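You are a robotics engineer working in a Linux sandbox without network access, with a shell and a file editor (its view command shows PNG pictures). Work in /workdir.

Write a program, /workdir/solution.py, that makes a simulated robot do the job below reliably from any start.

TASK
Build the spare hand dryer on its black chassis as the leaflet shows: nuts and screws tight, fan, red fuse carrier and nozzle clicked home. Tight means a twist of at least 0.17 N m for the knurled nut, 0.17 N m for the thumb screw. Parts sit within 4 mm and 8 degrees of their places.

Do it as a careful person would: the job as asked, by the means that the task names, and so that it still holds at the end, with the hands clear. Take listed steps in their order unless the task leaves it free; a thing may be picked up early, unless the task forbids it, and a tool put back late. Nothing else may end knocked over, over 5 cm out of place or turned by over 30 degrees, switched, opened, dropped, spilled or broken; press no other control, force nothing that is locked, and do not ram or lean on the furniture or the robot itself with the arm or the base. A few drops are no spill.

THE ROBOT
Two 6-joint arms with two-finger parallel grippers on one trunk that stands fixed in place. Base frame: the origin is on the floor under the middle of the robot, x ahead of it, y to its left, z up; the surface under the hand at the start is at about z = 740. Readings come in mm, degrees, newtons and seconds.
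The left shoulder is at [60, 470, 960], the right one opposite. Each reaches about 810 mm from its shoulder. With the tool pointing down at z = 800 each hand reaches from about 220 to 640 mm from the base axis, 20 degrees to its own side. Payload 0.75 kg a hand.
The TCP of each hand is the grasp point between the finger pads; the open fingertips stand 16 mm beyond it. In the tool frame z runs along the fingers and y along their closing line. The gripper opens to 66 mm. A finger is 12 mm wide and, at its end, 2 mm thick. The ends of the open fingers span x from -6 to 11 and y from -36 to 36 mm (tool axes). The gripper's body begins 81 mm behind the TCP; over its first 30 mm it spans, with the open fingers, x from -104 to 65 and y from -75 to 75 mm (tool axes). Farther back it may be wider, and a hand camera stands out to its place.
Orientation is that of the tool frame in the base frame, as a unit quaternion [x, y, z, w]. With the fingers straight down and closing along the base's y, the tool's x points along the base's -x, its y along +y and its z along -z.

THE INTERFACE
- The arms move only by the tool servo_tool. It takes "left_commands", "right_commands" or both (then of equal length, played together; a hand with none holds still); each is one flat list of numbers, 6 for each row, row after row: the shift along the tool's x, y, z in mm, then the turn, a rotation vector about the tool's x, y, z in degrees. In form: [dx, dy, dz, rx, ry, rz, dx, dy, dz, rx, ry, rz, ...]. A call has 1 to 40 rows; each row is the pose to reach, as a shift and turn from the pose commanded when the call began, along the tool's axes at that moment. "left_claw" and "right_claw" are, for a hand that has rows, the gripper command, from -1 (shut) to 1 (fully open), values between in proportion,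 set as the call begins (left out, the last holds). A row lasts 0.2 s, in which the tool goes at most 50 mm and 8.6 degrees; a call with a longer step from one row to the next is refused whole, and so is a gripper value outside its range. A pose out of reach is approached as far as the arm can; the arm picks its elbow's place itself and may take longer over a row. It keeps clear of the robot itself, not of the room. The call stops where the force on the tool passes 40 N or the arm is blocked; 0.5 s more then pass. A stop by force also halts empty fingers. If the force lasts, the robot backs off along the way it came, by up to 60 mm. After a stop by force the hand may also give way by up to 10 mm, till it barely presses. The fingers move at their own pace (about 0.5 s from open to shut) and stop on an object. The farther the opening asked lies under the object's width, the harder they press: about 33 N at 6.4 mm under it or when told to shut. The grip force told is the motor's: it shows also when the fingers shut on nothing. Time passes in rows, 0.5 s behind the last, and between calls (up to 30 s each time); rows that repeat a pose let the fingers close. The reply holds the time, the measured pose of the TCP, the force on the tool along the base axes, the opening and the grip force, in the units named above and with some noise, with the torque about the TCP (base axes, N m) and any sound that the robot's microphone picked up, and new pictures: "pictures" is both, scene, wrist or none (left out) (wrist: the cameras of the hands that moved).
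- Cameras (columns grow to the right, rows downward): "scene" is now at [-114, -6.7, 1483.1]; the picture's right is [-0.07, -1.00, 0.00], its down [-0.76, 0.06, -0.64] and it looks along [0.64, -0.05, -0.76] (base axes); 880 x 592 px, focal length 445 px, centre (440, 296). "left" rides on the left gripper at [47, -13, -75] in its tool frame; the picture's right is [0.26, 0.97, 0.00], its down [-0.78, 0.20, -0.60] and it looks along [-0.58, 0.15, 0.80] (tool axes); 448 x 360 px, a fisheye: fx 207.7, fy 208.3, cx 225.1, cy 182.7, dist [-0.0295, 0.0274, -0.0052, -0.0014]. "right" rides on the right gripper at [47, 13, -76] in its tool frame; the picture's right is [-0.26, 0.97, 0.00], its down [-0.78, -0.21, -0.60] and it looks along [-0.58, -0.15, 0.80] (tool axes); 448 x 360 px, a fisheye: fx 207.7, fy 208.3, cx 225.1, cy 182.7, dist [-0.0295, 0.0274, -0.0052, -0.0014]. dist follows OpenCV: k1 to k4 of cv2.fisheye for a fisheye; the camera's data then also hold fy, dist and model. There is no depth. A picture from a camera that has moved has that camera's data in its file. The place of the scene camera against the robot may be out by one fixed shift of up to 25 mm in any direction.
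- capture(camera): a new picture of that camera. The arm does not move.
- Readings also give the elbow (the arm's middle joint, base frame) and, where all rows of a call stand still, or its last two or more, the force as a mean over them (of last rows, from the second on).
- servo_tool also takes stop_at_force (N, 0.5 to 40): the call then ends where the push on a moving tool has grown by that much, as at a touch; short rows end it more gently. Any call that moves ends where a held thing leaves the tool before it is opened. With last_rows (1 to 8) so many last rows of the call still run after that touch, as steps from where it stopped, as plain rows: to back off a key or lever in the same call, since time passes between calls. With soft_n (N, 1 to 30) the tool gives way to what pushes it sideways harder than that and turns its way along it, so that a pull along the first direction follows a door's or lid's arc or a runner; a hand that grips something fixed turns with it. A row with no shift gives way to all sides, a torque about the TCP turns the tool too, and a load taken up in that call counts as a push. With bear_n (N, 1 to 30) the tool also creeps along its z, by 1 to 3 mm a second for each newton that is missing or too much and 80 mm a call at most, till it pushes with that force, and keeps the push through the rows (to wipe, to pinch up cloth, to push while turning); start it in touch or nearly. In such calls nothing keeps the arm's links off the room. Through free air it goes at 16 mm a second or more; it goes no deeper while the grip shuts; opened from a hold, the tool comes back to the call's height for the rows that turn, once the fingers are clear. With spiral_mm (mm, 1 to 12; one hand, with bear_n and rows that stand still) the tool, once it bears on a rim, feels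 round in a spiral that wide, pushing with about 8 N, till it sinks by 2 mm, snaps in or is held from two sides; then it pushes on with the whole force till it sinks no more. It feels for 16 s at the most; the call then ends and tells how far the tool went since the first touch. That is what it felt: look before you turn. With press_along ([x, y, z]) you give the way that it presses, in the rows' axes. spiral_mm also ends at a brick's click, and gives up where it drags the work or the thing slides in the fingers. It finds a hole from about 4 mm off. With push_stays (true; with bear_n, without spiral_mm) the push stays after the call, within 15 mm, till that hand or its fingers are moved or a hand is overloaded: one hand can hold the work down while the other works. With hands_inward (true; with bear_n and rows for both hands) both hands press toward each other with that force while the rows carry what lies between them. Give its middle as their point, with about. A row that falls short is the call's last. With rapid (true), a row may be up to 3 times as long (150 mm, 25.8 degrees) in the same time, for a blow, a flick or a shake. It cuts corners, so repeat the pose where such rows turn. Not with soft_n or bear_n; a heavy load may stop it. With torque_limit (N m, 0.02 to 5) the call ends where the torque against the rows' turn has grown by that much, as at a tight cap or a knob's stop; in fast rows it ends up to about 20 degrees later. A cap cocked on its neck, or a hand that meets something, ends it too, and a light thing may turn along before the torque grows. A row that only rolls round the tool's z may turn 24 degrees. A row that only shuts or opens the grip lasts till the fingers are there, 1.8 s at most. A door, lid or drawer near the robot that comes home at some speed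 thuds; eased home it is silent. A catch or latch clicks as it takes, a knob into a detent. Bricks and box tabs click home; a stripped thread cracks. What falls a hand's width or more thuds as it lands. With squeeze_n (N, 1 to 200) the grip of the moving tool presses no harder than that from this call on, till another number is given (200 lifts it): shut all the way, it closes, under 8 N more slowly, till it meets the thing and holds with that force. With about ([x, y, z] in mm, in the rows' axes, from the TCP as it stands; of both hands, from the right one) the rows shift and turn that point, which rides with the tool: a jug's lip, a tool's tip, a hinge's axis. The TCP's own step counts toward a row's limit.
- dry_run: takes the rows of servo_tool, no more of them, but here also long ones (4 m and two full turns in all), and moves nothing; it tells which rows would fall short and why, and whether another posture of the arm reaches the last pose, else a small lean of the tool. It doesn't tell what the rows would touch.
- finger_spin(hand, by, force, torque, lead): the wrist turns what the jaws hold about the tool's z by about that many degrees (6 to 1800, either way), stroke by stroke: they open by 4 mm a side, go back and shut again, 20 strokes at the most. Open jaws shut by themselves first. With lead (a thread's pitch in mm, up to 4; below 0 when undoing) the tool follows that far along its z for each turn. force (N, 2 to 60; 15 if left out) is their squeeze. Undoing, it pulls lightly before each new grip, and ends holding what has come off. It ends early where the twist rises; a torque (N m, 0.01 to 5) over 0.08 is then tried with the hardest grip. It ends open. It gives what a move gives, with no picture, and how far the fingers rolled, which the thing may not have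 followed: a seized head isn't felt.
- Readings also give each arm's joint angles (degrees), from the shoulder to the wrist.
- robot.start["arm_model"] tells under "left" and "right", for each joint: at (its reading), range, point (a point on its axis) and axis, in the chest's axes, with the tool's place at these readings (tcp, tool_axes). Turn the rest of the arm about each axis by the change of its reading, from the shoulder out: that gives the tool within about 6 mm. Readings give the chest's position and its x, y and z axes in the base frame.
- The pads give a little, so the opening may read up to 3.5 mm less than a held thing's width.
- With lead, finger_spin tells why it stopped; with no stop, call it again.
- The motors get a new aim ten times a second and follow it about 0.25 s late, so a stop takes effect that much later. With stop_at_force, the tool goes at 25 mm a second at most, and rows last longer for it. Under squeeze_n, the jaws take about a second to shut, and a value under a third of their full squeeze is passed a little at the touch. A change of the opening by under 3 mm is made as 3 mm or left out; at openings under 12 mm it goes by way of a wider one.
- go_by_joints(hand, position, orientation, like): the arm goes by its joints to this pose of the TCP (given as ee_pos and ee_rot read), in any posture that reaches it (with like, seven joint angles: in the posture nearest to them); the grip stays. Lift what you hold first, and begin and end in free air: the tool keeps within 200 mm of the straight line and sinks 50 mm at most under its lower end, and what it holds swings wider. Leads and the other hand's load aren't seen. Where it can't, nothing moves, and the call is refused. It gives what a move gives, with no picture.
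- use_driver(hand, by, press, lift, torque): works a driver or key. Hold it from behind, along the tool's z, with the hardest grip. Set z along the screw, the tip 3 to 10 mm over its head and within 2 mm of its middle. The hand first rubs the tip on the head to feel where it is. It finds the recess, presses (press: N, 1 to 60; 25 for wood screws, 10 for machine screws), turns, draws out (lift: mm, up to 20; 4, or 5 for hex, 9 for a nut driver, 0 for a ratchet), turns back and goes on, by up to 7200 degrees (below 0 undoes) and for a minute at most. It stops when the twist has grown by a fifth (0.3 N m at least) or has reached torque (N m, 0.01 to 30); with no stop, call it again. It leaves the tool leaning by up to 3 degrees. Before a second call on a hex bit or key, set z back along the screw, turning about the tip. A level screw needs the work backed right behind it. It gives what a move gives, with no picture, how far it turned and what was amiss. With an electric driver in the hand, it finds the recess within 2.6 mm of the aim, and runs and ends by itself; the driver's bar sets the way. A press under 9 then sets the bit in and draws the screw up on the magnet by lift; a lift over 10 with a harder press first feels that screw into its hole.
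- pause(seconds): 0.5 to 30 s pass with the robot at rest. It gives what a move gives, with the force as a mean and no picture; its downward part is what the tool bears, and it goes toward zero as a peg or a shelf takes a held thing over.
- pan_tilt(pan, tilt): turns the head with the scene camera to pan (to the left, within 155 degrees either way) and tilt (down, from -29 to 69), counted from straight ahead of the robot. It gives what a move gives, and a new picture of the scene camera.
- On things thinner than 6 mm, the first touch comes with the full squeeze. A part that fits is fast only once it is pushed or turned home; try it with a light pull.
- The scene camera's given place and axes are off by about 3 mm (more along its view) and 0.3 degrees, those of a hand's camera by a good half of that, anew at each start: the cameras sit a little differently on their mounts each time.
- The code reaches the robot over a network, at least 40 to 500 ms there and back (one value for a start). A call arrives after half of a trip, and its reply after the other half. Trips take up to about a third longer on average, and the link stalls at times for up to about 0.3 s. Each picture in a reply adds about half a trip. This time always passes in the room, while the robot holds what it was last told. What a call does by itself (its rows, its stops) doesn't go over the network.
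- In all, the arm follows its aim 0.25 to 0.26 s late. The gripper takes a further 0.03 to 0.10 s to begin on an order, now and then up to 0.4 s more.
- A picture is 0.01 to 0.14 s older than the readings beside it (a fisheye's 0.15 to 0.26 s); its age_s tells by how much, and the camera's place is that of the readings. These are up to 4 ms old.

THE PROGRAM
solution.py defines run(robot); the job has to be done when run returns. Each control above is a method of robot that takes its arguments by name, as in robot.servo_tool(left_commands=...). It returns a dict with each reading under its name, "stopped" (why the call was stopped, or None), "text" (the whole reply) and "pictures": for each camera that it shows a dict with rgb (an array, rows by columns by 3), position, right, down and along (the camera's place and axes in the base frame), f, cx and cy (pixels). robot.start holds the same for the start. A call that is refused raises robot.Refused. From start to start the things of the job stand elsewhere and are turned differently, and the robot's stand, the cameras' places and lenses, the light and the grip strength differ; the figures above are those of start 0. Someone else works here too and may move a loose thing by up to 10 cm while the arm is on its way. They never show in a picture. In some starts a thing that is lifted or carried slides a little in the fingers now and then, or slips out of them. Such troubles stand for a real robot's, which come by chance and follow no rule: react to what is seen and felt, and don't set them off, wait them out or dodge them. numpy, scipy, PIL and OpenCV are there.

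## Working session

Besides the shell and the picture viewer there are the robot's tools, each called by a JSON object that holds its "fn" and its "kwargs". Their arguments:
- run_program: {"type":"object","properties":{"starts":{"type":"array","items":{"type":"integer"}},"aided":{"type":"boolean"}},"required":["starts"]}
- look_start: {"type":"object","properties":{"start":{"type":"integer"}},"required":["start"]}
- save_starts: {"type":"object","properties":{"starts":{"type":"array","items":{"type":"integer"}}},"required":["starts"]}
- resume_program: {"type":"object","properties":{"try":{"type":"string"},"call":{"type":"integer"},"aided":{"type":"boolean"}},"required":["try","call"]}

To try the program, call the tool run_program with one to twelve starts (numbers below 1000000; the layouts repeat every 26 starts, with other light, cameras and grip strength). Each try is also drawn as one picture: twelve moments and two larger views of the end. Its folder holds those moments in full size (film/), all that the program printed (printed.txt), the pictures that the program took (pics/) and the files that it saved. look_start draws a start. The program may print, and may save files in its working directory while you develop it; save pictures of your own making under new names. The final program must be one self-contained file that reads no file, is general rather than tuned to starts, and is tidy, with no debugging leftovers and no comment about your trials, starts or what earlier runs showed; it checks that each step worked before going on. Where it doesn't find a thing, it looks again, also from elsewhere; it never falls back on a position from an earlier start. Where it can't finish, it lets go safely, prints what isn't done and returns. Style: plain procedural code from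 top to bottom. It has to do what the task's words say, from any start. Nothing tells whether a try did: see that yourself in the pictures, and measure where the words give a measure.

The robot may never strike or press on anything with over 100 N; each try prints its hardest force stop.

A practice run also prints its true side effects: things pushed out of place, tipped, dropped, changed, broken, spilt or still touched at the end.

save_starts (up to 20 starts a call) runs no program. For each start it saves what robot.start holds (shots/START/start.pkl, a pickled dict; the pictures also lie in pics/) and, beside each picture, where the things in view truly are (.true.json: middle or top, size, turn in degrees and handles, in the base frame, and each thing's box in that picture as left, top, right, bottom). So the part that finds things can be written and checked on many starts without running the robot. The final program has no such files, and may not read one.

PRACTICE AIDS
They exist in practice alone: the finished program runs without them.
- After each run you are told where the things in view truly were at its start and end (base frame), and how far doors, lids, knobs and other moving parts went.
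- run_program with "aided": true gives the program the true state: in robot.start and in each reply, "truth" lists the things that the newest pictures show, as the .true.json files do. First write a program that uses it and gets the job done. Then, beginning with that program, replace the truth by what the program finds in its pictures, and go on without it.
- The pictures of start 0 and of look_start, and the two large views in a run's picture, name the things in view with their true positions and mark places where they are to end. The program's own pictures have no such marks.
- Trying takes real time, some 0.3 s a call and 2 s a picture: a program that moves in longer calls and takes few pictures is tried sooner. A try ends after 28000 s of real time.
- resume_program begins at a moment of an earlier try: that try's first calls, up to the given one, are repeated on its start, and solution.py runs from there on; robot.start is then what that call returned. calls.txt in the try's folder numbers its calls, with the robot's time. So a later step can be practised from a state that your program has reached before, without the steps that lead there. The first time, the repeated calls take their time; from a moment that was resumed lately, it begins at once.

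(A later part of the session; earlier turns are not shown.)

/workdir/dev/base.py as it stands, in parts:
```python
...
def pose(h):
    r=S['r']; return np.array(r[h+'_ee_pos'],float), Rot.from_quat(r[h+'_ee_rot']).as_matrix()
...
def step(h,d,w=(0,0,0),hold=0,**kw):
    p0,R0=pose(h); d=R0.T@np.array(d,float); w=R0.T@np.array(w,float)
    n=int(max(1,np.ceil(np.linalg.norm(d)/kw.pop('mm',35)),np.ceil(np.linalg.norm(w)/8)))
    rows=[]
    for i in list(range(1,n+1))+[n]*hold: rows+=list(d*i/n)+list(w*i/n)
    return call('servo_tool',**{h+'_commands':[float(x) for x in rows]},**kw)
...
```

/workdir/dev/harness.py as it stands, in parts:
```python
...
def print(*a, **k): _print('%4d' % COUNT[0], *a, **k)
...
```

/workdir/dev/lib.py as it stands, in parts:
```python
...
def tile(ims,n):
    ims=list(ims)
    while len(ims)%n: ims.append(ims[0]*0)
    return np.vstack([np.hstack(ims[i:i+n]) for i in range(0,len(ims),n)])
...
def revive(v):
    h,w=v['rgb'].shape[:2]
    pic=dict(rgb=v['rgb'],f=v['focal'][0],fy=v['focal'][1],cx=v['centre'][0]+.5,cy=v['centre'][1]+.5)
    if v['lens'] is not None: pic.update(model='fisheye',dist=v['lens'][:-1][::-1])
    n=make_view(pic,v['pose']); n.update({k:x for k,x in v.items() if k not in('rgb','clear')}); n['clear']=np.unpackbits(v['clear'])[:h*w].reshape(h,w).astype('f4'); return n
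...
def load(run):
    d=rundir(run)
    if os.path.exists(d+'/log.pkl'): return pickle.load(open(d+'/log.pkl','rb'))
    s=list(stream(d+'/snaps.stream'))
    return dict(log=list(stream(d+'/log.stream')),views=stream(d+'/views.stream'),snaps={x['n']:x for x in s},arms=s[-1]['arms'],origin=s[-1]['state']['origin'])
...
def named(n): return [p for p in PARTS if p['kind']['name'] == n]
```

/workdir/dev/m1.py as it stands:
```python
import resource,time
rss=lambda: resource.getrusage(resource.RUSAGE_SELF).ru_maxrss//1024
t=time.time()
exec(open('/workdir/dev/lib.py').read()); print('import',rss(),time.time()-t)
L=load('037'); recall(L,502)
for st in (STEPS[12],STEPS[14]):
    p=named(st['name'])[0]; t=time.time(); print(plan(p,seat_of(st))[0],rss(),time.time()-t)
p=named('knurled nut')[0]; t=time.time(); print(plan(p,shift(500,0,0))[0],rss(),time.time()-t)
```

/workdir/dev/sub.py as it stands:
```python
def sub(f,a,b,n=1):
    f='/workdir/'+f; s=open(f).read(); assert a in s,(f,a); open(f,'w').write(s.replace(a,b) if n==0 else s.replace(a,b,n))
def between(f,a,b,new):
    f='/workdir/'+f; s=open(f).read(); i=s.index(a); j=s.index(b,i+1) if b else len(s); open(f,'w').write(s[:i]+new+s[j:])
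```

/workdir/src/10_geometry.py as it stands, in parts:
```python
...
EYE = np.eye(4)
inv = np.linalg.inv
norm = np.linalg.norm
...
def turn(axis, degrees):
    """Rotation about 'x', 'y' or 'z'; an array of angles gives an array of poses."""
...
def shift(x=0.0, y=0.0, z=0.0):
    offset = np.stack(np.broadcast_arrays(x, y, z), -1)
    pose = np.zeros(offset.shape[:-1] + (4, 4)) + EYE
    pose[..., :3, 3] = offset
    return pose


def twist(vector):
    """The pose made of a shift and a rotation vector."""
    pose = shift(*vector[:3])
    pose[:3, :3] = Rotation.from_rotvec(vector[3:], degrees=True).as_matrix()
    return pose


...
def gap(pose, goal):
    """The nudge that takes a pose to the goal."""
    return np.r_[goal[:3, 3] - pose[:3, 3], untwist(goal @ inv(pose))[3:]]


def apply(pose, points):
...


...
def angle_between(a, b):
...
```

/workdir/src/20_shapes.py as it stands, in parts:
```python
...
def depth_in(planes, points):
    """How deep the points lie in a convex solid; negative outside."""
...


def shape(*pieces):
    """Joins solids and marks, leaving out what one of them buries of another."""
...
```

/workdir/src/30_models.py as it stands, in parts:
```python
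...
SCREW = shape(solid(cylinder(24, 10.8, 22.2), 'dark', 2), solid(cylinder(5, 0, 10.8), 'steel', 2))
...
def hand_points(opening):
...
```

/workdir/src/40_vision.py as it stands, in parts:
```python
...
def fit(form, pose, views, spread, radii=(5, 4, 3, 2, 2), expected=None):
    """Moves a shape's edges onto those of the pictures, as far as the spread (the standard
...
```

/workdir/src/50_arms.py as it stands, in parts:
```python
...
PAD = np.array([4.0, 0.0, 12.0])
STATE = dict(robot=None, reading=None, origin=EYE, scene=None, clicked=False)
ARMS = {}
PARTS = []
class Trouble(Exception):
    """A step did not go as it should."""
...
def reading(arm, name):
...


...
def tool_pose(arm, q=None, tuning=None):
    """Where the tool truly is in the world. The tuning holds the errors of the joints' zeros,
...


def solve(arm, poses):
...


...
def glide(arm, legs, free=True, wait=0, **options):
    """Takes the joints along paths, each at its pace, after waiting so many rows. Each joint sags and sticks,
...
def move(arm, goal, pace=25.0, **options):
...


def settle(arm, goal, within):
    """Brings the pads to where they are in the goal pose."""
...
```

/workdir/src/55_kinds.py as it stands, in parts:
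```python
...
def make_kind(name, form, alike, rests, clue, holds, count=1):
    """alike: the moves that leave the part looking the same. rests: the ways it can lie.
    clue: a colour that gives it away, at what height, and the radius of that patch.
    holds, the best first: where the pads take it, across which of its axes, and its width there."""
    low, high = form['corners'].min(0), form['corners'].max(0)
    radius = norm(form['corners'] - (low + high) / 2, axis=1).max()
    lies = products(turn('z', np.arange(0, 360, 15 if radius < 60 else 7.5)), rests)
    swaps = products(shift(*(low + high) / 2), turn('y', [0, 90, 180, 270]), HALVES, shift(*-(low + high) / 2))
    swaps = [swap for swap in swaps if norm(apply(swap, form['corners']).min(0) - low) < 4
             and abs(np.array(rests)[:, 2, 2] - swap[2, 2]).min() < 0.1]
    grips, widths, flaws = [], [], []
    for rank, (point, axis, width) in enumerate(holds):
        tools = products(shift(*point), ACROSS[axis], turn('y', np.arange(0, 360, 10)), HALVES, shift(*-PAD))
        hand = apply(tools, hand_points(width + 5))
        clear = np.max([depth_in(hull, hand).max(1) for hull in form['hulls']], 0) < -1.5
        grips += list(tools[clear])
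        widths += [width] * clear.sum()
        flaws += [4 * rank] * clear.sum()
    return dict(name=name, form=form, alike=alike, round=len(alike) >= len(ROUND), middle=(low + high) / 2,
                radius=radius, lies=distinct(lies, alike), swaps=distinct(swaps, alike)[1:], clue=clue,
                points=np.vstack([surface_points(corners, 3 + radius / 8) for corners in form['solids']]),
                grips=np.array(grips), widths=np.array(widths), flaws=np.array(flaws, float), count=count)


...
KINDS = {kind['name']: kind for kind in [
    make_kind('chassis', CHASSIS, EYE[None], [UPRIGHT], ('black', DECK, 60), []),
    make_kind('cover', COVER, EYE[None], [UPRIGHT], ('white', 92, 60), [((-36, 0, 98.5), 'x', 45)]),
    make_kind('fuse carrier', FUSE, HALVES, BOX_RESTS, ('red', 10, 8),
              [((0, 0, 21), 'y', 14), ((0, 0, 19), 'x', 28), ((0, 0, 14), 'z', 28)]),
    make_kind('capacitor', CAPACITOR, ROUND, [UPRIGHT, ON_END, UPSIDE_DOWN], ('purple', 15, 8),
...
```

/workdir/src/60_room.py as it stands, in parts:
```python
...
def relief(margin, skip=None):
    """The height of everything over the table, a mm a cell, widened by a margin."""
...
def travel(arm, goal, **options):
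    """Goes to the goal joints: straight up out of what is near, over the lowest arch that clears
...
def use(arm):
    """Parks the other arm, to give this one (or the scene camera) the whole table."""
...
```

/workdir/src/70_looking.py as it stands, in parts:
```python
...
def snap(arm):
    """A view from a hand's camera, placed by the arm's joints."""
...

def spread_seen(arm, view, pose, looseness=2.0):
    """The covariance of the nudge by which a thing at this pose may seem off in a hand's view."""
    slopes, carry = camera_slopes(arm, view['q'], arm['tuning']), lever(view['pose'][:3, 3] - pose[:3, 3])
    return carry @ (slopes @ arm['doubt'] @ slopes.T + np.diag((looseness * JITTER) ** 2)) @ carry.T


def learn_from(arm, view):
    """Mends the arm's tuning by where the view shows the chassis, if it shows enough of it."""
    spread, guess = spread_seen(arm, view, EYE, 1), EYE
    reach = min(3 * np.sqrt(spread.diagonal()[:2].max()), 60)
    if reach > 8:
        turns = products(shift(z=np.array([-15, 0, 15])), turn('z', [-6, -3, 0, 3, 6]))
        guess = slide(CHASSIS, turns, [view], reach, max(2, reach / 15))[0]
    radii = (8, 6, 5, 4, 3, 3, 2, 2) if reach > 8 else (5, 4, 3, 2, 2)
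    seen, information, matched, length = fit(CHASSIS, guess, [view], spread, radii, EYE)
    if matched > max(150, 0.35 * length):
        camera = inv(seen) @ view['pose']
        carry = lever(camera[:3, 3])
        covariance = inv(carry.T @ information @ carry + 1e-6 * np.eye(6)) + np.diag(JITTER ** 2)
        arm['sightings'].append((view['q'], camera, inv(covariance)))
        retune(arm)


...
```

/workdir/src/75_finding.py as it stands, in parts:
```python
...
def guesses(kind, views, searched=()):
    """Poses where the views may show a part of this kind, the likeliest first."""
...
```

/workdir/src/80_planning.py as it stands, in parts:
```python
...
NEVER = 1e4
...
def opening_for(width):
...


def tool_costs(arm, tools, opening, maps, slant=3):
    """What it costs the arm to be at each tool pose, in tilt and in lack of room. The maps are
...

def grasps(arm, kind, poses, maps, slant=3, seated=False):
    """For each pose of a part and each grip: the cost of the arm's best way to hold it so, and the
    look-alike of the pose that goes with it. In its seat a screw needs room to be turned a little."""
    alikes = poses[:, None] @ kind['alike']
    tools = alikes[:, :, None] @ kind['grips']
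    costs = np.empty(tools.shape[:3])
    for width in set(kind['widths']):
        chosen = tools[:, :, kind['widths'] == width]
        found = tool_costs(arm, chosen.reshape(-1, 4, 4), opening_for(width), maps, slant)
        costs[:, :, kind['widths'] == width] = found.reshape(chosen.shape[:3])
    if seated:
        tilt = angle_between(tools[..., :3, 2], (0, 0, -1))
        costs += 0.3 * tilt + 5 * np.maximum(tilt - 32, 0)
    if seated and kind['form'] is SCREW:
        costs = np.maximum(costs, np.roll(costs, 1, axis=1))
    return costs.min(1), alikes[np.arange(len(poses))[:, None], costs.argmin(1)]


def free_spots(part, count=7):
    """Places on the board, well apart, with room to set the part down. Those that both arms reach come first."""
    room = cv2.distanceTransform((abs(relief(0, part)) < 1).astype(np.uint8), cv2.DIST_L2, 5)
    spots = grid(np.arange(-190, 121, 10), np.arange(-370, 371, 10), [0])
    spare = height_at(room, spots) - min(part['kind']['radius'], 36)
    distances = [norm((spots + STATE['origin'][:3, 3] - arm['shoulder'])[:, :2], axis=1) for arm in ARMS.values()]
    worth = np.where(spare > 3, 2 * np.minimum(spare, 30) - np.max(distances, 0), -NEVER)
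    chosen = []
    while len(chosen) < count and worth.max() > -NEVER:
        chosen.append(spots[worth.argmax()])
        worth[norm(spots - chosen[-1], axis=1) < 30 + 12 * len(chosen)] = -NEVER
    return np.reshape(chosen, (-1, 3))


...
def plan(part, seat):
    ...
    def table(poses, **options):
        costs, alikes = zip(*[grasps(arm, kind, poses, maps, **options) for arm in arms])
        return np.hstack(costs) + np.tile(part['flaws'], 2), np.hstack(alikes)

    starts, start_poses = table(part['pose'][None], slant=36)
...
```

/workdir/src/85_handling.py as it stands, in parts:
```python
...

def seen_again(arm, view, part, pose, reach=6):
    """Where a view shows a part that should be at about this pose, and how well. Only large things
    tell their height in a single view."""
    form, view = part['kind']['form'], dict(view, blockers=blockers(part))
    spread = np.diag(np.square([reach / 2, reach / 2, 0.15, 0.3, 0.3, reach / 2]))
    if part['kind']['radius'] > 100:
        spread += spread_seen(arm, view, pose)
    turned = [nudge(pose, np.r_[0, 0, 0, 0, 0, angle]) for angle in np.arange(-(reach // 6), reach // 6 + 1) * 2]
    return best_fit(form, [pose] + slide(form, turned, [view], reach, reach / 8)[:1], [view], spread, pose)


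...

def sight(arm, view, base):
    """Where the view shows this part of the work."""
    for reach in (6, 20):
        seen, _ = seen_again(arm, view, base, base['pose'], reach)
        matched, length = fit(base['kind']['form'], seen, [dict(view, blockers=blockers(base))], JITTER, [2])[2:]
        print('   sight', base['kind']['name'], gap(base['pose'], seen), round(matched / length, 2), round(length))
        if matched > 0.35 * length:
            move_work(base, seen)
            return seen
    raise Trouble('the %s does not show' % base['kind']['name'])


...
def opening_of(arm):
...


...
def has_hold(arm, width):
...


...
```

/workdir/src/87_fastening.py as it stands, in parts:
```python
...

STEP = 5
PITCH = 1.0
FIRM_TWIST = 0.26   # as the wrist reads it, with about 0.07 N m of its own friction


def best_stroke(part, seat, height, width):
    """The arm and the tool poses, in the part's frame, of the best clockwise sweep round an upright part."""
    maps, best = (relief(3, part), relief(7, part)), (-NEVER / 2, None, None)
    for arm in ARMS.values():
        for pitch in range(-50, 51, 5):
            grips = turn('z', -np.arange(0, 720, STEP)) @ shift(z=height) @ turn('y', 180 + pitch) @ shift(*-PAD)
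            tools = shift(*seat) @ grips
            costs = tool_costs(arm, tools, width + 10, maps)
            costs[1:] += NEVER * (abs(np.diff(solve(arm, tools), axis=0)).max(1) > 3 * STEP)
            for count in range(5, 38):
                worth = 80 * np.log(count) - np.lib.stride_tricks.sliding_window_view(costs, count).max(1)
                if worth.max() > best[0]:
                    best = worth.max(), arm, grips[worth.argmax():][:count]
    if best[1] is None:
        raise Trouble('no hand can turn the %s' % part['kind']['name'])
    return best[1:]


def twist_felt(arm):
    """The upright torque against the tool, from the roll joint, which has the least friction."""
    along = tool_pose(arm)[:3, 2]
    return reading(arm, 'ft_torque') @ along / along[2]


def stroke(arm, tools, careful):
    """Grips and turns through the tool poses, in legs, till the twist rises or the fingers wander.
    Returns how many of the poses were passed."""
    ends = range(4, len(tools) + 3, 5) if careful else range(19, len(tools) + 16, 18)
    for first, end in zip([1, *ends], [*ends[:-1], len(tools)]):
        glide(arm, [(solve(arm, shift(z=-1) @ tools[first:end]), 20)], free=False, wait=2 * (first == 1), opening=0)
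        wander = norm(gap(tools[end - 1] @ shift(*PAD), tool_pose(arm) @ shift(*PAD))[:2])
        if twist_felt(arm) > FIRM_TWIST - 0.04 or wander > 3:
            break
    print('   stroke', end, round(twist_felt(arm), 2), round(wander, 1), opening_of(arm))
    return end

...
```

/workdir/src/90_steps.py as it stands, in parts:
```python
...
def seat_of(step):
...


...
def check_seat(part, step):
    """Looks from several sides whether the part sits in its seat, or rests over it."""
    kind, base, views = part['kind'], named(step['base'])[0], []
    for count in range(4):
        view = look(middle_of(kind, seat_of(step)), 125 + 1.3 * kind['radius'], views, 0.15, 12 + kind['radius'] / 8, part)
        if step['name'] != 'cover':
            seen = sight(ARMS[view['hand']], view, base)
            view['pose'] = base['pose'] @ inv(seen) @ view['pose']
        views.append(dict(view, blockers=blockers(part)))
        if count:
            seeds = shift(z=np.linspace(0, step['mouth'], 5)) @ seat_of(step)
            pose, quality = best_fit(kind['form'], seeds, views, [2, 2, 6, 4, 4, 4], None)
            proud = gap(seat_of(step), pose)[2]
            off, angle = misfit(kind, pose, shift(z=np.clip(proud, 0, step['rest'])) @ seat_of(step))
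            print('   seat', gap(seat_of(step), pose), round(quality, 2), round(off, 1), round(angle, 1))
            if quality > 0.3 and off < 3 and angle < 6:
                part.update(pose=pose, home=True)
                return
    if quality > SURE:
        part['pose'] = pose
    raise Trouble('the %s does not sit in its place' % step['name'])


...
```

```bash
cd /workdir; python3 - <<'E'
exec(open('/workdir/dev/sub.py').read())
sub('src/55_kinds.py',"""        hand = apply(tools, hand_points(width + 5))
        clear = np.max([depth_in(hull, hand).max(1) for hull in form['hulls']], 0) < -1.5
""","""        hand = hand_points(width + 5)
        clear = np.array([max(depth_in(hull, apply(tool, hand)).max() for hull in form['hulls']) < -1.5 for tool in tools])
""")
between('src/87_fastening.py','STEP = 5',None,'''STEP = 5
SPINS = turn('z', -np.arange(0, 720, STEP))
PITCH = 1.0
FIRM_TWIST = 0.19


def best_stroke(part, seat, height, width):
    """The best clockwise sweep round an upright part: the arm, its first grip in the part's frame, and the spins."""
    maps, best = (relief(3, part), relief(7, part)), (-NEVER / 2, None, None, None)
    for arm in ARMS.values():
        for pitch in range(-50, 51, 5):
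            grips = SPINS @ shift(z=height) @ turn('y', 180 + pitch) @ shift(*-PAD)
            tools = shift(*seat) @ grips
            costs = tool_costs(arm, tools, width + 10, maps)
            costs[1:] += NEVER * (abs(np.diff(solve(arm, tools), axis=0)).max(1) > 3 * STEP)
            for count in range(5, 38):
                worth = 80 * np.log(count) - np.lib.stride_tricks.sliding_window_view(costs, count).max(1)
                if worth.max() > best[0]:
                    best = worth.max(), arm, grips[worth.argmax()], SPINS[:count]
    if best[1] is None:
        raise Trouble('no hand can turn the %s' % part['kind']['name'])
    return best[1:]


def twist_felt(arm):
    """The anticlockwise torque on the hand about the upright through its pads, the joints' friction included."""
    return (reading(arm, 'ft_torque') - np.cross(tool_pose(arm)[:3, :3] @ PAD / 1000, reading(arm, 'wrist_force')))[2]


def stroke(arm, tools, friction, careful):
    """Grips and turns through the tool poses, in legs, till the twist rises or the fingers wander. Returns
    how many of the poses were passed, the twist, and how far the pads are from their path."""
    ends = range(4, len(tools) + 3, 5) if careful else range(19, len(tools) + 16, 18)
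    for first, end in zip([1, *ends], [*ends[:-1], len(tools)]):
        glide(arm, [(solve(arm, shift(z=-1) @ tools[first:end]), 20)], free=False, wait=2 * (first == 1), opening=0)
        torque = twist_felt(arm) - friction
        wander = gap(tools[end - 1] @ shift(*PAD), tool_pose(arm) @ shift(*PAD))[:3] * (1, 1, 0)
        if torque > 0.7 * FIRM_TWIST or norm(wander) > 3.5:
            break
    print('   stroke', end, round(torque, 2), round(friction, 2), wander[:2].round(1), opening_of(arm))
    return end, torque, wander


def on_thread(arm, part, step):
    """Looks from where the hand is at a nut or screw on its thread, and mends its pose."""
    view, base = snap(arm), named(step['base'])[0]
    seen_base = sight(view, base)
    expected = seen_base @ inv(base['pose']) @ part['pose']
    seen, _, matched, length = fit(part['kind']['form'], expected, [view], [0.7, 0.7, 2, 0.3, 0.3, 1])
    print('   proud', gap(seat_of(step), part['pose'])[:3], gap(expected, seen)[:3], round(matched / length, 2))
    if matched < 0.2 * length:
        raise Trouble('the %s does not show on its thread' % step['name'])
    part['pose'] = shift(*(part['pose'][:3, 3] + 0.5 * gap(expected, seen)[:3]))


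def tighten(part, step):
    """Turns a nut or screw down, stroke by stroke, till two fresh grips in a row meet a firm twist. The joints' own
    friction is felt on the way back, and the strokes' pivot is moved to where the pads wander least."""
    height, width = apply(part['kind']['grips'][0], PAD)[0, 2], part['kind']['widths'][0]
    arm, grip, spins = best_stroke(part, seat_of(step)[:3, 3], height, width)
    print('   turning', arm['name'], len(spins), angle_between(grip[:3, 2], (0, 0, -1)).round())
    part['pose'] = shift(*part['pose'][:3, 3])
    use(arm)
    travel(arm, solve(arm, shift(z=20) @ part['pose'] @ grip), opening=width + 10)
    to_go, turns, look_at, firm = gap(seat_of(step), part['pose'])[2], 0, 0, 0
    frictions, torque, pivot = [0.2], 0, np.zeros(3)
    while firm < 2:
        if turns >= look_at:
            on_thread(arm, part, step)
            look_at = turns + 0.35
        proud = gap(seat_of(step), part['pose'])[2]
        if turns * PITCH > to_go - max(proud, 0) + 4:
            part['home'] = proud < step['rest'] - 1
            raise Trouble('the %s does not go down its thread' % step['name'])
        tools = part['pose'] @ shift(*pivot) @ spins @ shift(*-pivot) @ grip
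        settle(arm, tools[0], 1.8)
        careful = abs(torque) > 0.6 * FIRM_TWIST or min(proud, to_go - turns * PITCH) < 1.2
        passed, torque, wander = stroke(arm, tools, np.percentile(frictions[-12:], 65), careful)
        if not has_hold(arm, width):
            raise Trouble('the fingers missed the %s' % step['name'])
        firm = (firm + 1 if passed <= 6 else 0.5) if torque > FIRM_TWIST else 0
        glide(arm, [(solve(arm, tools[passed - 1::-1]), 20)], wait=6 if firm else 2, opening=width + 10)
        frictions.append(-twist_felt(arm))
        chord = (EYE - spins[passed - 1])[:3, :3]
        pivot = np.clip(pivot + 0.6 * wander @ chord / (chord[0] @ chord[0] + 0.3), -6, 6)
        turns += STEP * (passed - 1) / 360
        part['pose'] = shift(z=-STEP * (passed - 1) / 360 * PITCH) @ part['pose']
    move(arm, shift(z=25) @ tool_pose(arm), 10)
    if proud > 2:
        raise Trouble('the %s is firm before it is down' % step['name'])
''')
sub('src/85_handling.py','def sight(arm, view, base)','def sight(view, base)')
sub('src/90_steps.py','sight(arm, view, base)','sight(view, base)')
sub('src/90_steps.py',"sight(ARMS[view['hand']], view, base)",'sight(view, base)')
sub('src/85_handling.py','def seen_again(arm, view, part','def seen_again(view, part')
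sub('src/85_handling.py','spread_seen(arm, view, pose)','spread_seen(view, pose)')
sub('src/85_handling.py','seen_again(arm, ','seen_again(',0)
sub('src/87_fastening.py','seen_again(arm, ','seen_again(',0)
sub('src/70_looking.py','''def spread_seen(arm, view, pose, looseness=2.0):
    """The covariance of the nudge by which a thing at this pose may seem off in a hand's view."""
''','''def spread_seen(view, pose, looseness=2.0):
    """The covariance of the nudge by which a thing at this pose may seem off in a hand's view."""
    arm = ARMS[view['hand']]
''')
sub('src/70_looking.py','spread_seen(arm, view, EYE, 1)','spread_seen(view, EYE, 1)')
E
grep -n "spread_seen\|seen_again\|sight(" src/*.py; python3 dev/m1.py
```

```text
src/70_looking.py:48:def spread_seen(view, pose, looseness=2.0):
src/70_looking.py:57:    spread, guess = spread_seen(view, EYE, 1), EYE
src/85_handling.py:15:def seen_again(view, part, pose, reach=6):
src/85_handling.py:21:        spread += spread_seen(view, pose)
src/85_handling.py:34:def sight(view, base):
src/85_handling.py:37:        seen, _ = seen_again(view, base, base['pose'], reach)
src/85_handling.py:95:    seen, quality = seen_again(snap(arm), part, pose)
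src/87_fastening.py:35:    seen, quality = seen_again(snap(arm), part, part['pose'])
src/87_fastening.py:105:    seen_base = sight(view, base)
src/90_steps.py:53:        goal = (base['pose'] if step['name'] == 'cover' else sight(view, base)) @ step['seat'] @ alike
src/90_steps.py:70:            seen = sight(view, base)
import 84 1.4256889820098877
92.32795086575129 242 1.341465950012207
9.72060936156442 242 0.06806731224060059
10014.854290753587 242 1.1679918766021729
```

```bash
cd /workdir; python3 - <<'E'
exec(open('/workdir/dev/sub.py').read())
between('src/80_planning.py','def grasps','def free_spots','''def grasps(arm, kind, pose, maps, slant=3, seated=False):
    """For each grip on a part at this pose: the cost of the arm's best way to hold it so, and the
    look-alike of the pose that goes with it. In its seat a screw needs room to be turned a little."""
    alikes = pose @ kind['alike']
    tools = alikes[:, None] @ kind['grips']
    costs = np.empty(tools.shape[:2])
    for width in set(kind['widths']):
        chosen = tools[:, kind['widths'] == width]
        found = tool_costs(arm, chosen.reshape(-1, 4, 4), opening_for(width), maps, slant)
        costs[:, kind['widths'] == width] = found.reshape(chosen.shape[:2])
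    if seated:
        tilt = angle_between(tools[..., :3, 2], (0, 0, -1))
        costs += 0.3 * tilt + 5 * np.maximum(tilt - 32, 0)
    if seated and kind['form'] is SCREW:
        costs = np.maximum(costs, np.roll(costs, 1, axis=0))
    return costs.min(0), alikes[costs.argmin(0)]


''')
sub('src/80_planning.py','''        costs, alikes = zip(*[grasps(arm, kind, poses, maps, **options) for arm in arms])
        return np.hstack(costs) + np.tile(part['flaws'], 2), np.hstack(alikes)
''','''        found = [grasps(arm, kind, pose, maps, **options) for pose in poses for arm in arms]
        costs, alikes = [np.array([entry[k] for entry in found]) for k in (0, 1)]
        ways = len(poses), 2 * len(kind['grips'])
        return costs.reshape(ways) + np.tile(part['flaws'], 2), alikes.reshape(*ways, 4, 4)
''')
E
python3 dev/m1.py
cat > dev/m2.py <<'E'
import resource,time
rss=lambda: resource.getrusage(resource.RUSAGE_SELF).ru_maxrss//1024
exec(open('/workdir/dev/lib.py').read())
L=load('016_start3'); print([(v['call'],v.get('tag')) for v in L['views']][:30]); STATE['origin']=L['origin']
vs=L['views']; k=[i for i,v in enumerate(vs) if v['lens'] is None][-1] if any(v['lens'] is None for v in vs) else 14
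vs=vs[k:k+12]; del L; import gc; gc.collect(); print(rss())
views=[dict(revive(v),hues={},blockers=[]) for v in vs]; print(len(views),rss())
PARTS[:] = [dict(kind=kind, pose=None, home=False) for kind in KINDS.values() for _ in range(kind['count'])]; PARTS[0].update(pose=EYE,home=True)
t=time.time()
for p in PARTS[1:]:
    p['pose']=next(iter(guesses(p['kind'],views)),None); print(p['kind']['name'],None if p['pose'] is None else p['pose'][:3,3].round(),rss(),round(time.time()-t))
E
python3 dev/m2.py
```

```text
import 84 1.3097014427185059
92.32795086575129 117 1.3059475421905518
9.72060936156442 117 0.0708622932434082
10014.854290753587 118 1.2504868507385254
[(7, 'scene'), (10, 'cal'), (12, 'cal'), (15, 'cal'), (17, 'cal'), (19, 'cal'), (21, 'cal'), (23, 'cal'), (27, 'cal'), (29, 'cal'), (32, 'cal'), (34, 'cal'), (36, 'cal'), (38, 'cal'), (41, 'cal'), (43, 'survey'), (45, 'survey'), (47, 'survey'), (49, 'survey'), (52, 'survey'), (54, 'survey'), (56, 'survey'), (58, 'survey'), (60, 'survey'), (62, 'survey'), (64, 'close'), (66, 'close'), (68, 'close'), (70, 'close'), (72, 'close')]
115
12 189
cover [  11. -244.   -3.] 251 2
fuse carrier [148.  60.  -1.] 251 4
capacitor [ 52. 335.  -0.] 251 8
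air filter [-47. 246.  -2.] 252 9
sensor board [ 42. 260.  -1.] 256 10
fan wheel [  5. 142.  -2.] 256 11
screw holder [-159. -184.   -1.] 256 11
heater cassette [-18. 357.  -1.] 256 12
motor None 256 22
knurled nut [-156. -150.   -2.] 256 25
knurled nut [-227.  294.    0.] 256 29
nozzle [172.  49.  -7.] 256 32
thumb screw [-192.  140.   -3.] 256 34
thumb screw [-158. -269.   -1.] 256 39
motor mount [-210.  -95.   -3.] 256 40
motor mount [ 58. 204.   0.] 256 43
```

{"fn": "run_program", "kwargs": {"starts": [26,27,29,30,34,36,42,45,71,60,97,84], "aided": true}}

```text
start 26: the program ran to its end; ended at 4444 s after 1915 calls; force stops 7, the hardest at 51 N; side effects: dryer fan on the floor; picture: runs/038_start26/film.png
truly, at the start (base frame, mm): motor middle [508.0, 186.0, 774.0], turned -6.0 degrees; dryer cover middle [547.0, -397.0, 802.0], turned -13.0 degrees; heater cassette middle [395.0, 118.0, 777.0], turned -90.0 degrees; sensor board middle [463.0, 356.0, 746.0], turned 15.0 degrees; air filter middle [317.0, 250.0, 777.0], turned -28.0 degrees; capacitor middle [500.0, 246.0, 775.0], turned -152.0 degrees; motor mount middle [328.0, -167.0, 755.0], turned -133.0 degrees; motor mount middle [337.0, 8.0, 755.0], turned 116.0 degrees; fan wheel middle [575.0, 94.0, 758.0], turned 167.0 degrees; fuse carrier middle [646.0, 109.0, 756.0], turned 141.0 degrees; nozzle middle [360.0, -375.0, 762.0], turned -90.0 degrees; knurled nut middle [627.0, 201.0, 756.0], turned -52.0 degrees; thumb screw middle [348.0, -59.0, 760.0], turned -27.0 degrees; knurled nut middle [497.0, 47.0, 756.0], turned -100.0 degrees; thumb screw middle [360.0, -283.0, 764.0], turned 90.0 degrees; grey work board middle [485.0, -70.0, 751.0], turned -90.0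 degrees
truly, at the end (base frame, mm): motor middle [523.0, -68.0, 802.0], turned -90.0 degrees; dryer cover middle [520.0, -68.0, 810.0], turned -89.0 degrees; heater cassette middle [396.0, 118.0, 777.0], turned -90.0 degrees; sensor board middle [320.0, -82.0, 754.0], turned -107.0 degrees; air filter middle [344.0, 15.0, 757.0], turned 163.0 degrees; capacitor middle [479.0, 251.0, 761.0], turned -87.0 degrees; fuse carrier middle [647.0, 109.0, 756.0], turned 141.0 degrees; nozzle middle [362.0, -374.0, 762.0], turned -90.0 degrees; thumb screw middle [352.0, -30.0, 761.0], turned 45.0 degrees; thumb screw middle [361.0, -283.0, 764.0], turned 90.0 degrees; dryer chassis middle [476.0, -68.0, 795.0], turned -89.0 degrees; grey work board middle [486.0, -70.0, 751.0], turned -90.0 degrees; hand dryer leaflet middle [815.0, -84.0, 873.0], turned -86.0 degrees
] 5.4
1627    land [ 0.59  2.76 -2.21  0.43 -0.26  0.19] 7.3
1629    lowered [ 3.49  3.69  9.92  1.09 -0.48 -0.31] [ 7.3  6.2 11. ]
1636    seat [-3.22  1.42  4.49 -0.42  4.13  0.15] 0.87 4.8 4.2
1638    seat [-3.48  1.72  4.56 -0.15  4.23  0.03] 0.83 4.8 4.2
1641    seat [-4.04  1.96  4.31 -0.05  4.52  0.19] 0.84 4.6 4.5
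1641 Trouble: the cover does not sit in its place.
1643   watch cover 0.42
1643   watch fan wheel 0.91
1647   inspect cover [ 0.  1. 61.] 2 0.24 0.77
1649   inspect cover [ 0.  1. 61.] 3 0.54 0.84
1653   inspect fan wheel [ -87. -346.   30.] 2 -1.65 0.12
1655   inspect fan wheel [ -87. -346.   30.] 3 -1.74 0.25
1659   inspect fan wheel [-116.    2.   29.] 2 -0.79 0.01
1661   inspect fan wheel [-116.    2.   29.] 3 -1.55 0.16
1665   inspect fan wheel [-181. -160.   39.] 2 -0.57 0.07
1668   inspect fan wheel [-181. -160.   39.] 3 -0.42 0.03
1672   inspect fan wheel [-162. -187.   21.] 2 -0.81 0.06
1674   inspect fan wheel [-162. -187.   21.] 3 -0.84 0.03
1678   inspect fan wheel [-243. -139.   22.] 2 -1.16 0.06
1680   inspect fan wheel [-243. -139.   22.] 3 -1.23 0.02
1730 Trouble: the fan wheel is not to be found.
1732   watch cover 0.0
1737   inspect cover [ 1.  1. 63.] 2 0.33 0.94
1740   inspect cover [ 1.  1. 63.] 3 0.48 0.41
1746   inspect fan wheel [-116.    0.   29.] 2 -0.93 0.08
1749   inspect fan wheel [-116.    0.   29.] 3 -0.88 0.0
1754   inspect fan wheel [-181. -160.   39.] 2 -0.48 0.02
1756   inspect fan wheel [-181. -160.   39.] 3 -0.41 0.08
1760   inspect fan wheel [-162. -187.   21.] 2 -0.44 0.28
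1762   inspect fan wheel [-162. -187.   21.] 3 -0.93 0.01
1766   inspect fan wheel [-242. -146.   22.] 2 -0.49 0.02
1768   inspect fan wheel [-242. -146.   22.] 3 -1.17 0.35
1824 Trouble: the fan wheel is not to be found.
1826   watch cover 0.0
1830   inspect cover [ 1. -0. 64.] 2 0.15 0.94
1833   inspect cover [ 1. -0. 64.] 3 0.61 1.41
1839   inspect fan wheel [-117.    1.   29.] 2 -1.27 0.05
1841   inspect fan wheel [-117.    1.   29.] 3 -1.7 0.63
1845   inspect fan wheel [-181. -170.   40.] 2 -0.54 0.09
1847   inspect fan wheel [-181. -170.   40.] 3 -0.52 0.22
1851   inspect fan wheel [-159. -189.   21.] 2 -0.23 0.11
1853   inspect fan wheel [-159. -189.   21.] 3 -1.07 0.0
1857   inspect fan wheel [-182. -156.   41.] 2 -0.78 0.19
1859   inspect fan wheel [-182. -156.   41.] 3 -0.76 0.04
1915 Trouble: the fan wheel is not to be found.
1915 FAILED giving up on the cover
1915 ABORTED
1915 @ end clock 4444 real 5069 cpu 455 rss 266

start 27: the program ran to its end; ended at 2032 s after 803 calls; force stops 1, the hardest at 56 N; side effects: none; picture: runs/038_start27/film.png
truly, at the start (base frame, mm): motor middle [550.0, 162.0, 774.0], turned -87.0 degrees; dryer cover middle [489.0, -404.0, 802.0], turned 101.0 degrees; heater cassette middle [298.0, -14.0, 777.0], turned 28.0 degrees; sensor board middle [448.0, 95.0, 776.0], turned -84.0 degrees; air filter middle [371.0, 176.0, 777.0], turned -85.0 degrees; capacitor middle [286.0, 99.0, 775.0], turned 154.0 degrees; motor mount middle [460.0, -260.0, 755.0], turned 132.0 degrees; motor mount middle [473.0, -4.0, 755.0], turned -159.0 degrees; fan wheel middle [365.0, 122.0, 758.0], turned -180.0 degrees; fuse carrier middle [547.0, 265.0, 756.0], turned 124.0 degrees; nozzle middle [312.0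, -450.0, 762.0], turned -149.0 degrees; knurled nut middle [466.0, 277.0, 753.0], turned -42.0 degrees; thumb screw middle [300.0, -241.0, 761.0], turned 1.0 degrees; knurled nut middle [295.0, -96.0, 756.0], turned 97.0 degrees; thumb screw middle [313.0, -369.0, 761.0], turned -3.0 degrees; grey work board middle [435.0, -120.0, 751.0], turned -90.0 degrees
truly, at the end (base frame, mm): motor middle [515.0, -119.0, 802.0], turned -90.0 degrees; dryer cover middle [469.0, -119.0, 806.0], turned -90.0 degrees; heater cassette middle [438.0, -119.0, 781.0], turned 90.0 degrees; sensor board middle [394.0, -120.0, 781.0], turned -90.0 degrees; air filter middle [442.0, -186.0, 781.0], turned 91.0 degrees; capacitor middle [456.0, -57.0, 779.0], turned -170.0 degrees; motor mount middle [516.0, -177.0, 771.0], turned -43.0 degrees; fan wheel middle [515.0, -119.0, 823.0], turned 53.0 degrees; fuse carrier middle [401.0, -60.0, 769.0], turned 91.0 degrees; nozzle middle [433.0, -119.0, 857.0], turned -80.0 degrees; knurled nut middle [516.0, -177.0, 794.0], turned 113.0 degrees; thumb screw middle [384.0, -189.0, 851.0], turned 79.0 degrees; thumb screw middle [555.0, -50.0, 851.0], turned 137.0 degrees
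 1.96  0.58 -0.25 -0.12] 8.0
 722    land [-0.05 -1.25 -0.86  0.4   0.19 -0.21] 9.1
 723    land [ 0.7  -0.94 -1.39  0.31  0.3   0.05] 10.0
 726    hold [-0.    0.01  0.02  0.01  0.23 -0.01] 1.28 22.4 [-0.4  0.   0.8  0.1  0.2 -0.1] 1.32
 726    sight cover [ 0.41  0.15  0.04  0.13 -0.21  0.12] 0.77 388
 727    land [ 3.12  2.32  1.84  0.51 -0.4  -0.22] 7.2
 728    land [-0.17  2.84  1.69  0.83 -0.44 -0.02] 8.0
 729    land [-1.1   0.01  1.12  0.39 -0.54 -0.12] 8.8
 730    land [-0.47 -1.6  -1.17  0.36 -0.47 -0.2 ] 6.2
 731    land [-0.57 -4.56 -2.31  0.17  0.08  0.18] 6.4
 733    thread 0.1 0.3 -10.5
 736 @ thumb screw clock 1884 real 2991 cpu 151 rss 254
 736 Done: thumb screw.
 738   plan 182 right True 50.0
 741    seen [0.16 0.72 0.01 0.02 0.   0.24] 0.77
 747    at [-0.37  1.71  0.59  0.14 -0.12  0.34]
 750    hold [-0.01  0.02 -0.06 -0.08 -2.36  0.21] 0.99 22.5 [ 0.4  0.1 -0.9 -0.3 -2.4  0.3] 1.01
 753    hold [ 0.09 -0.   -0.    0.02 -0.24 -0.05] 1.41 22.4 [ 0.4 -0.  -0.6  0.3 -0.2 -0.3] 1.4
 753    sight cover [-1.3   0.33  1.28  0.13 -0.41 -0.24] 0.71 751
 754    land [-0.84 -1.35 -3.9   0.29  0.06 -0.1 ] 7.7
 756    thread 0.0 0.1 -17.8
 759 @ thumb screw clock 1936 real 3111 cpu 155 rss 254
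 759 Done: thumb screw.
 761   plan 1 right True 0.0
 764    seen [ 0.47  0.91  0.   -0.04 -0.    0.17] 0.9
 770    at [-0.22  1.18  1.47  0.03  0.16 -0.09]
 773    hold [-1.11 -0.21 -0.63 -0.2  -1.18 -0.46] 0.78 52.9 [-0.7 -0.  -1.4 -0.4 -0.5 -0.3] 0.83
 776    hold [ 0.63  0.03  0.1   0.04  0.71 -0.08] 0.36 52.3 [ 0.7  0.2  0.5  0.4  1.  -1.4] 0.47
 776    sight cover [-1.12 -1.18  0.1  -0.01 -0.02 -0.07] 0.91 632
 779    land [-0.36 -1.03 -3.75  0.16 -0.12  0.01] 4.9
 781    lowered [ 0.25 -0.45  2.19 -0.06  0.08  0.03] [-1.2 -0.8  9.3]
 786    sight cover [ 0.09 -0.17 -0.05  0.01  0.    0.01] 0.95 595
 788    sight cover [-0.62  0.18  0.25  0.27 -0.03 -0.01] 0.83 789
 788    seat [ 0.34 -0.72  7.09  0.19  0.87  8.7 ] 0.61 1.8 8.7
 790    sight cover [-0.5  -0.33 -0.67  0.06  0.   -0.13] 0.86 453
 790    seat [ 0.83 -0.77  7.49 -0.53 -0.54 -5.94] 0.39 2.2 6.0
 796    press 5 [-0.01  0.95 -1.66] [ 0.1 -1.  10. ]
 797    press 10 [-0.41  0.31 -2.45] [ 2.9  3.  13.9]
 798    press 15 [-0.95 -0.04 -3.23] [ 3.4  3.7 20. ]
 799 HEARD snap
 799    press 20 [-1.54 -0.39 -6.59] [ 0.9  1.6 19.2]
 800    press 25 [-1.44 -0.19 -6.9 ] [-0.3  0.4 23.9]
 802 @ nozzle clock 2028 real 3320 cpu 158 rss 254
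 802 Done: nozzle.
 803 @ end clock 2032 real 3323 cpu 158 rss 254

start 29: the program ran to its end; ended at 777 s after 304 calls; force stops 0; side effects: none; picture: runs/038_start29/film.png
truly, at the start (base frame, mm): motor middle [618.0, 384.0, 771.0], turned 92.0 degrees; dryer cover middle [480.0, -215.0, 802.0], turned -90.0 degrees; heater cassette middle [454.0, 391.0, 777.0], turned -67.0 degrees; sensor board middle [515.0, 292.0, 776.0], turned 151.0 degrees; air filter middle [423.0, 278.0, 777.0], turned -78.0 degrees; capacitor middle [523.0, 368.0, 775.0], turned 107.0 degrees; motor mount middle [253.0, -66.0, 750.0], turned -91.0 degrees; motor mount middle [531.0, 236.0, 755.0], turned -95.0 degrees; fan wheel middle [475.0, 173.0, 758.0], turned 0.0 degrees; fuse carrier middle [609.0, 80.0, 755.0], turned -47.0 degrees; nozzle middle [334.0, -305.0, 762.0], turned 88.0 degrees; knurled nut middle [250.0, 326.0, 751.0], turned -86.0 degrees; thumb screw middle [279.0, 171.0, 760.0], turned -176.0 degrees; knurled nut middle [313.0, 412.0, 756.0], turned 170.0 degrees; thumb screw middle [312.0, -242.0, 760.0], turned -129.0 degrees; grey work board middle [435.0, 30.0, 751.0], turned -90.0 degrees
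truly, at the end (base frame, mm): motor middle [618.0, 384.0, 771.0], turned 92.0 degrees; dryer cover middle [480.0, -215.0, 802.0], turned -90.0 degrees; heater cassette middle [455.0, 391.0, 777.0], turned -68.0 degrees; sensor board middle [520.0, 337.0, 755.0], turned -180.0 degrees; air filter middle [423.0, 278.0, 777.0], turned -78.0 degrees; capacitor middle [524.0, 377.0, 775.0], turned 108.0 degrees; motor mount middle [253.0, -66.0, 750.0], turned -91.0 degrees; motor mount middle [254.0, 189.0, 750.0], turned 140.0 degrees; fan wheel middle [539.0, 262.0, 758.0], turned -26.0 degrees; fuse carrier middle [610.0, 80.0, 755.0], turned -47.0 degrees; nozzle middle [304.0, -304.0, 762.0], turned 87.0 degrees; knurled nut middle [250.0, 326.0, 751.0], turned -86.0 degrees; thumb screw middle [279.0, 171.0, 760.0], turned -177.0 degrees; knurled nut middle [313.0, 412.0, 756.0], turned 170.0 degrees; thumb screw middle [312.0, -242.0, 760.0], turned -129.0 degrees
 197   watch capacitor 0.63
 197   watch sensor board 0.74
 197   watch fan wheel 0.97
 197   watch motor mount 0.84
 201   inspect capacitor [ 52. 339.  26.] 2 1.32 0.87
 205   inspect sensor board [ 44. 262.  28.] 2 -0.23 0.12
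 207   inspect sensor board [ 44. 262.  28.] 3 -0.3 0.01
 211   inspect fan wheel [  5. 143.   9.] 2 0.11 0.05
 213   inspect fan wheel [  5. 143.   9.] 3 -0.31 0.12
 217   inspect motor mount [ 62. 205.   6.] 2 0.0 0.0
 219   inspect motor mount [ 62. 205.   6.] 3 -0.11 0.04
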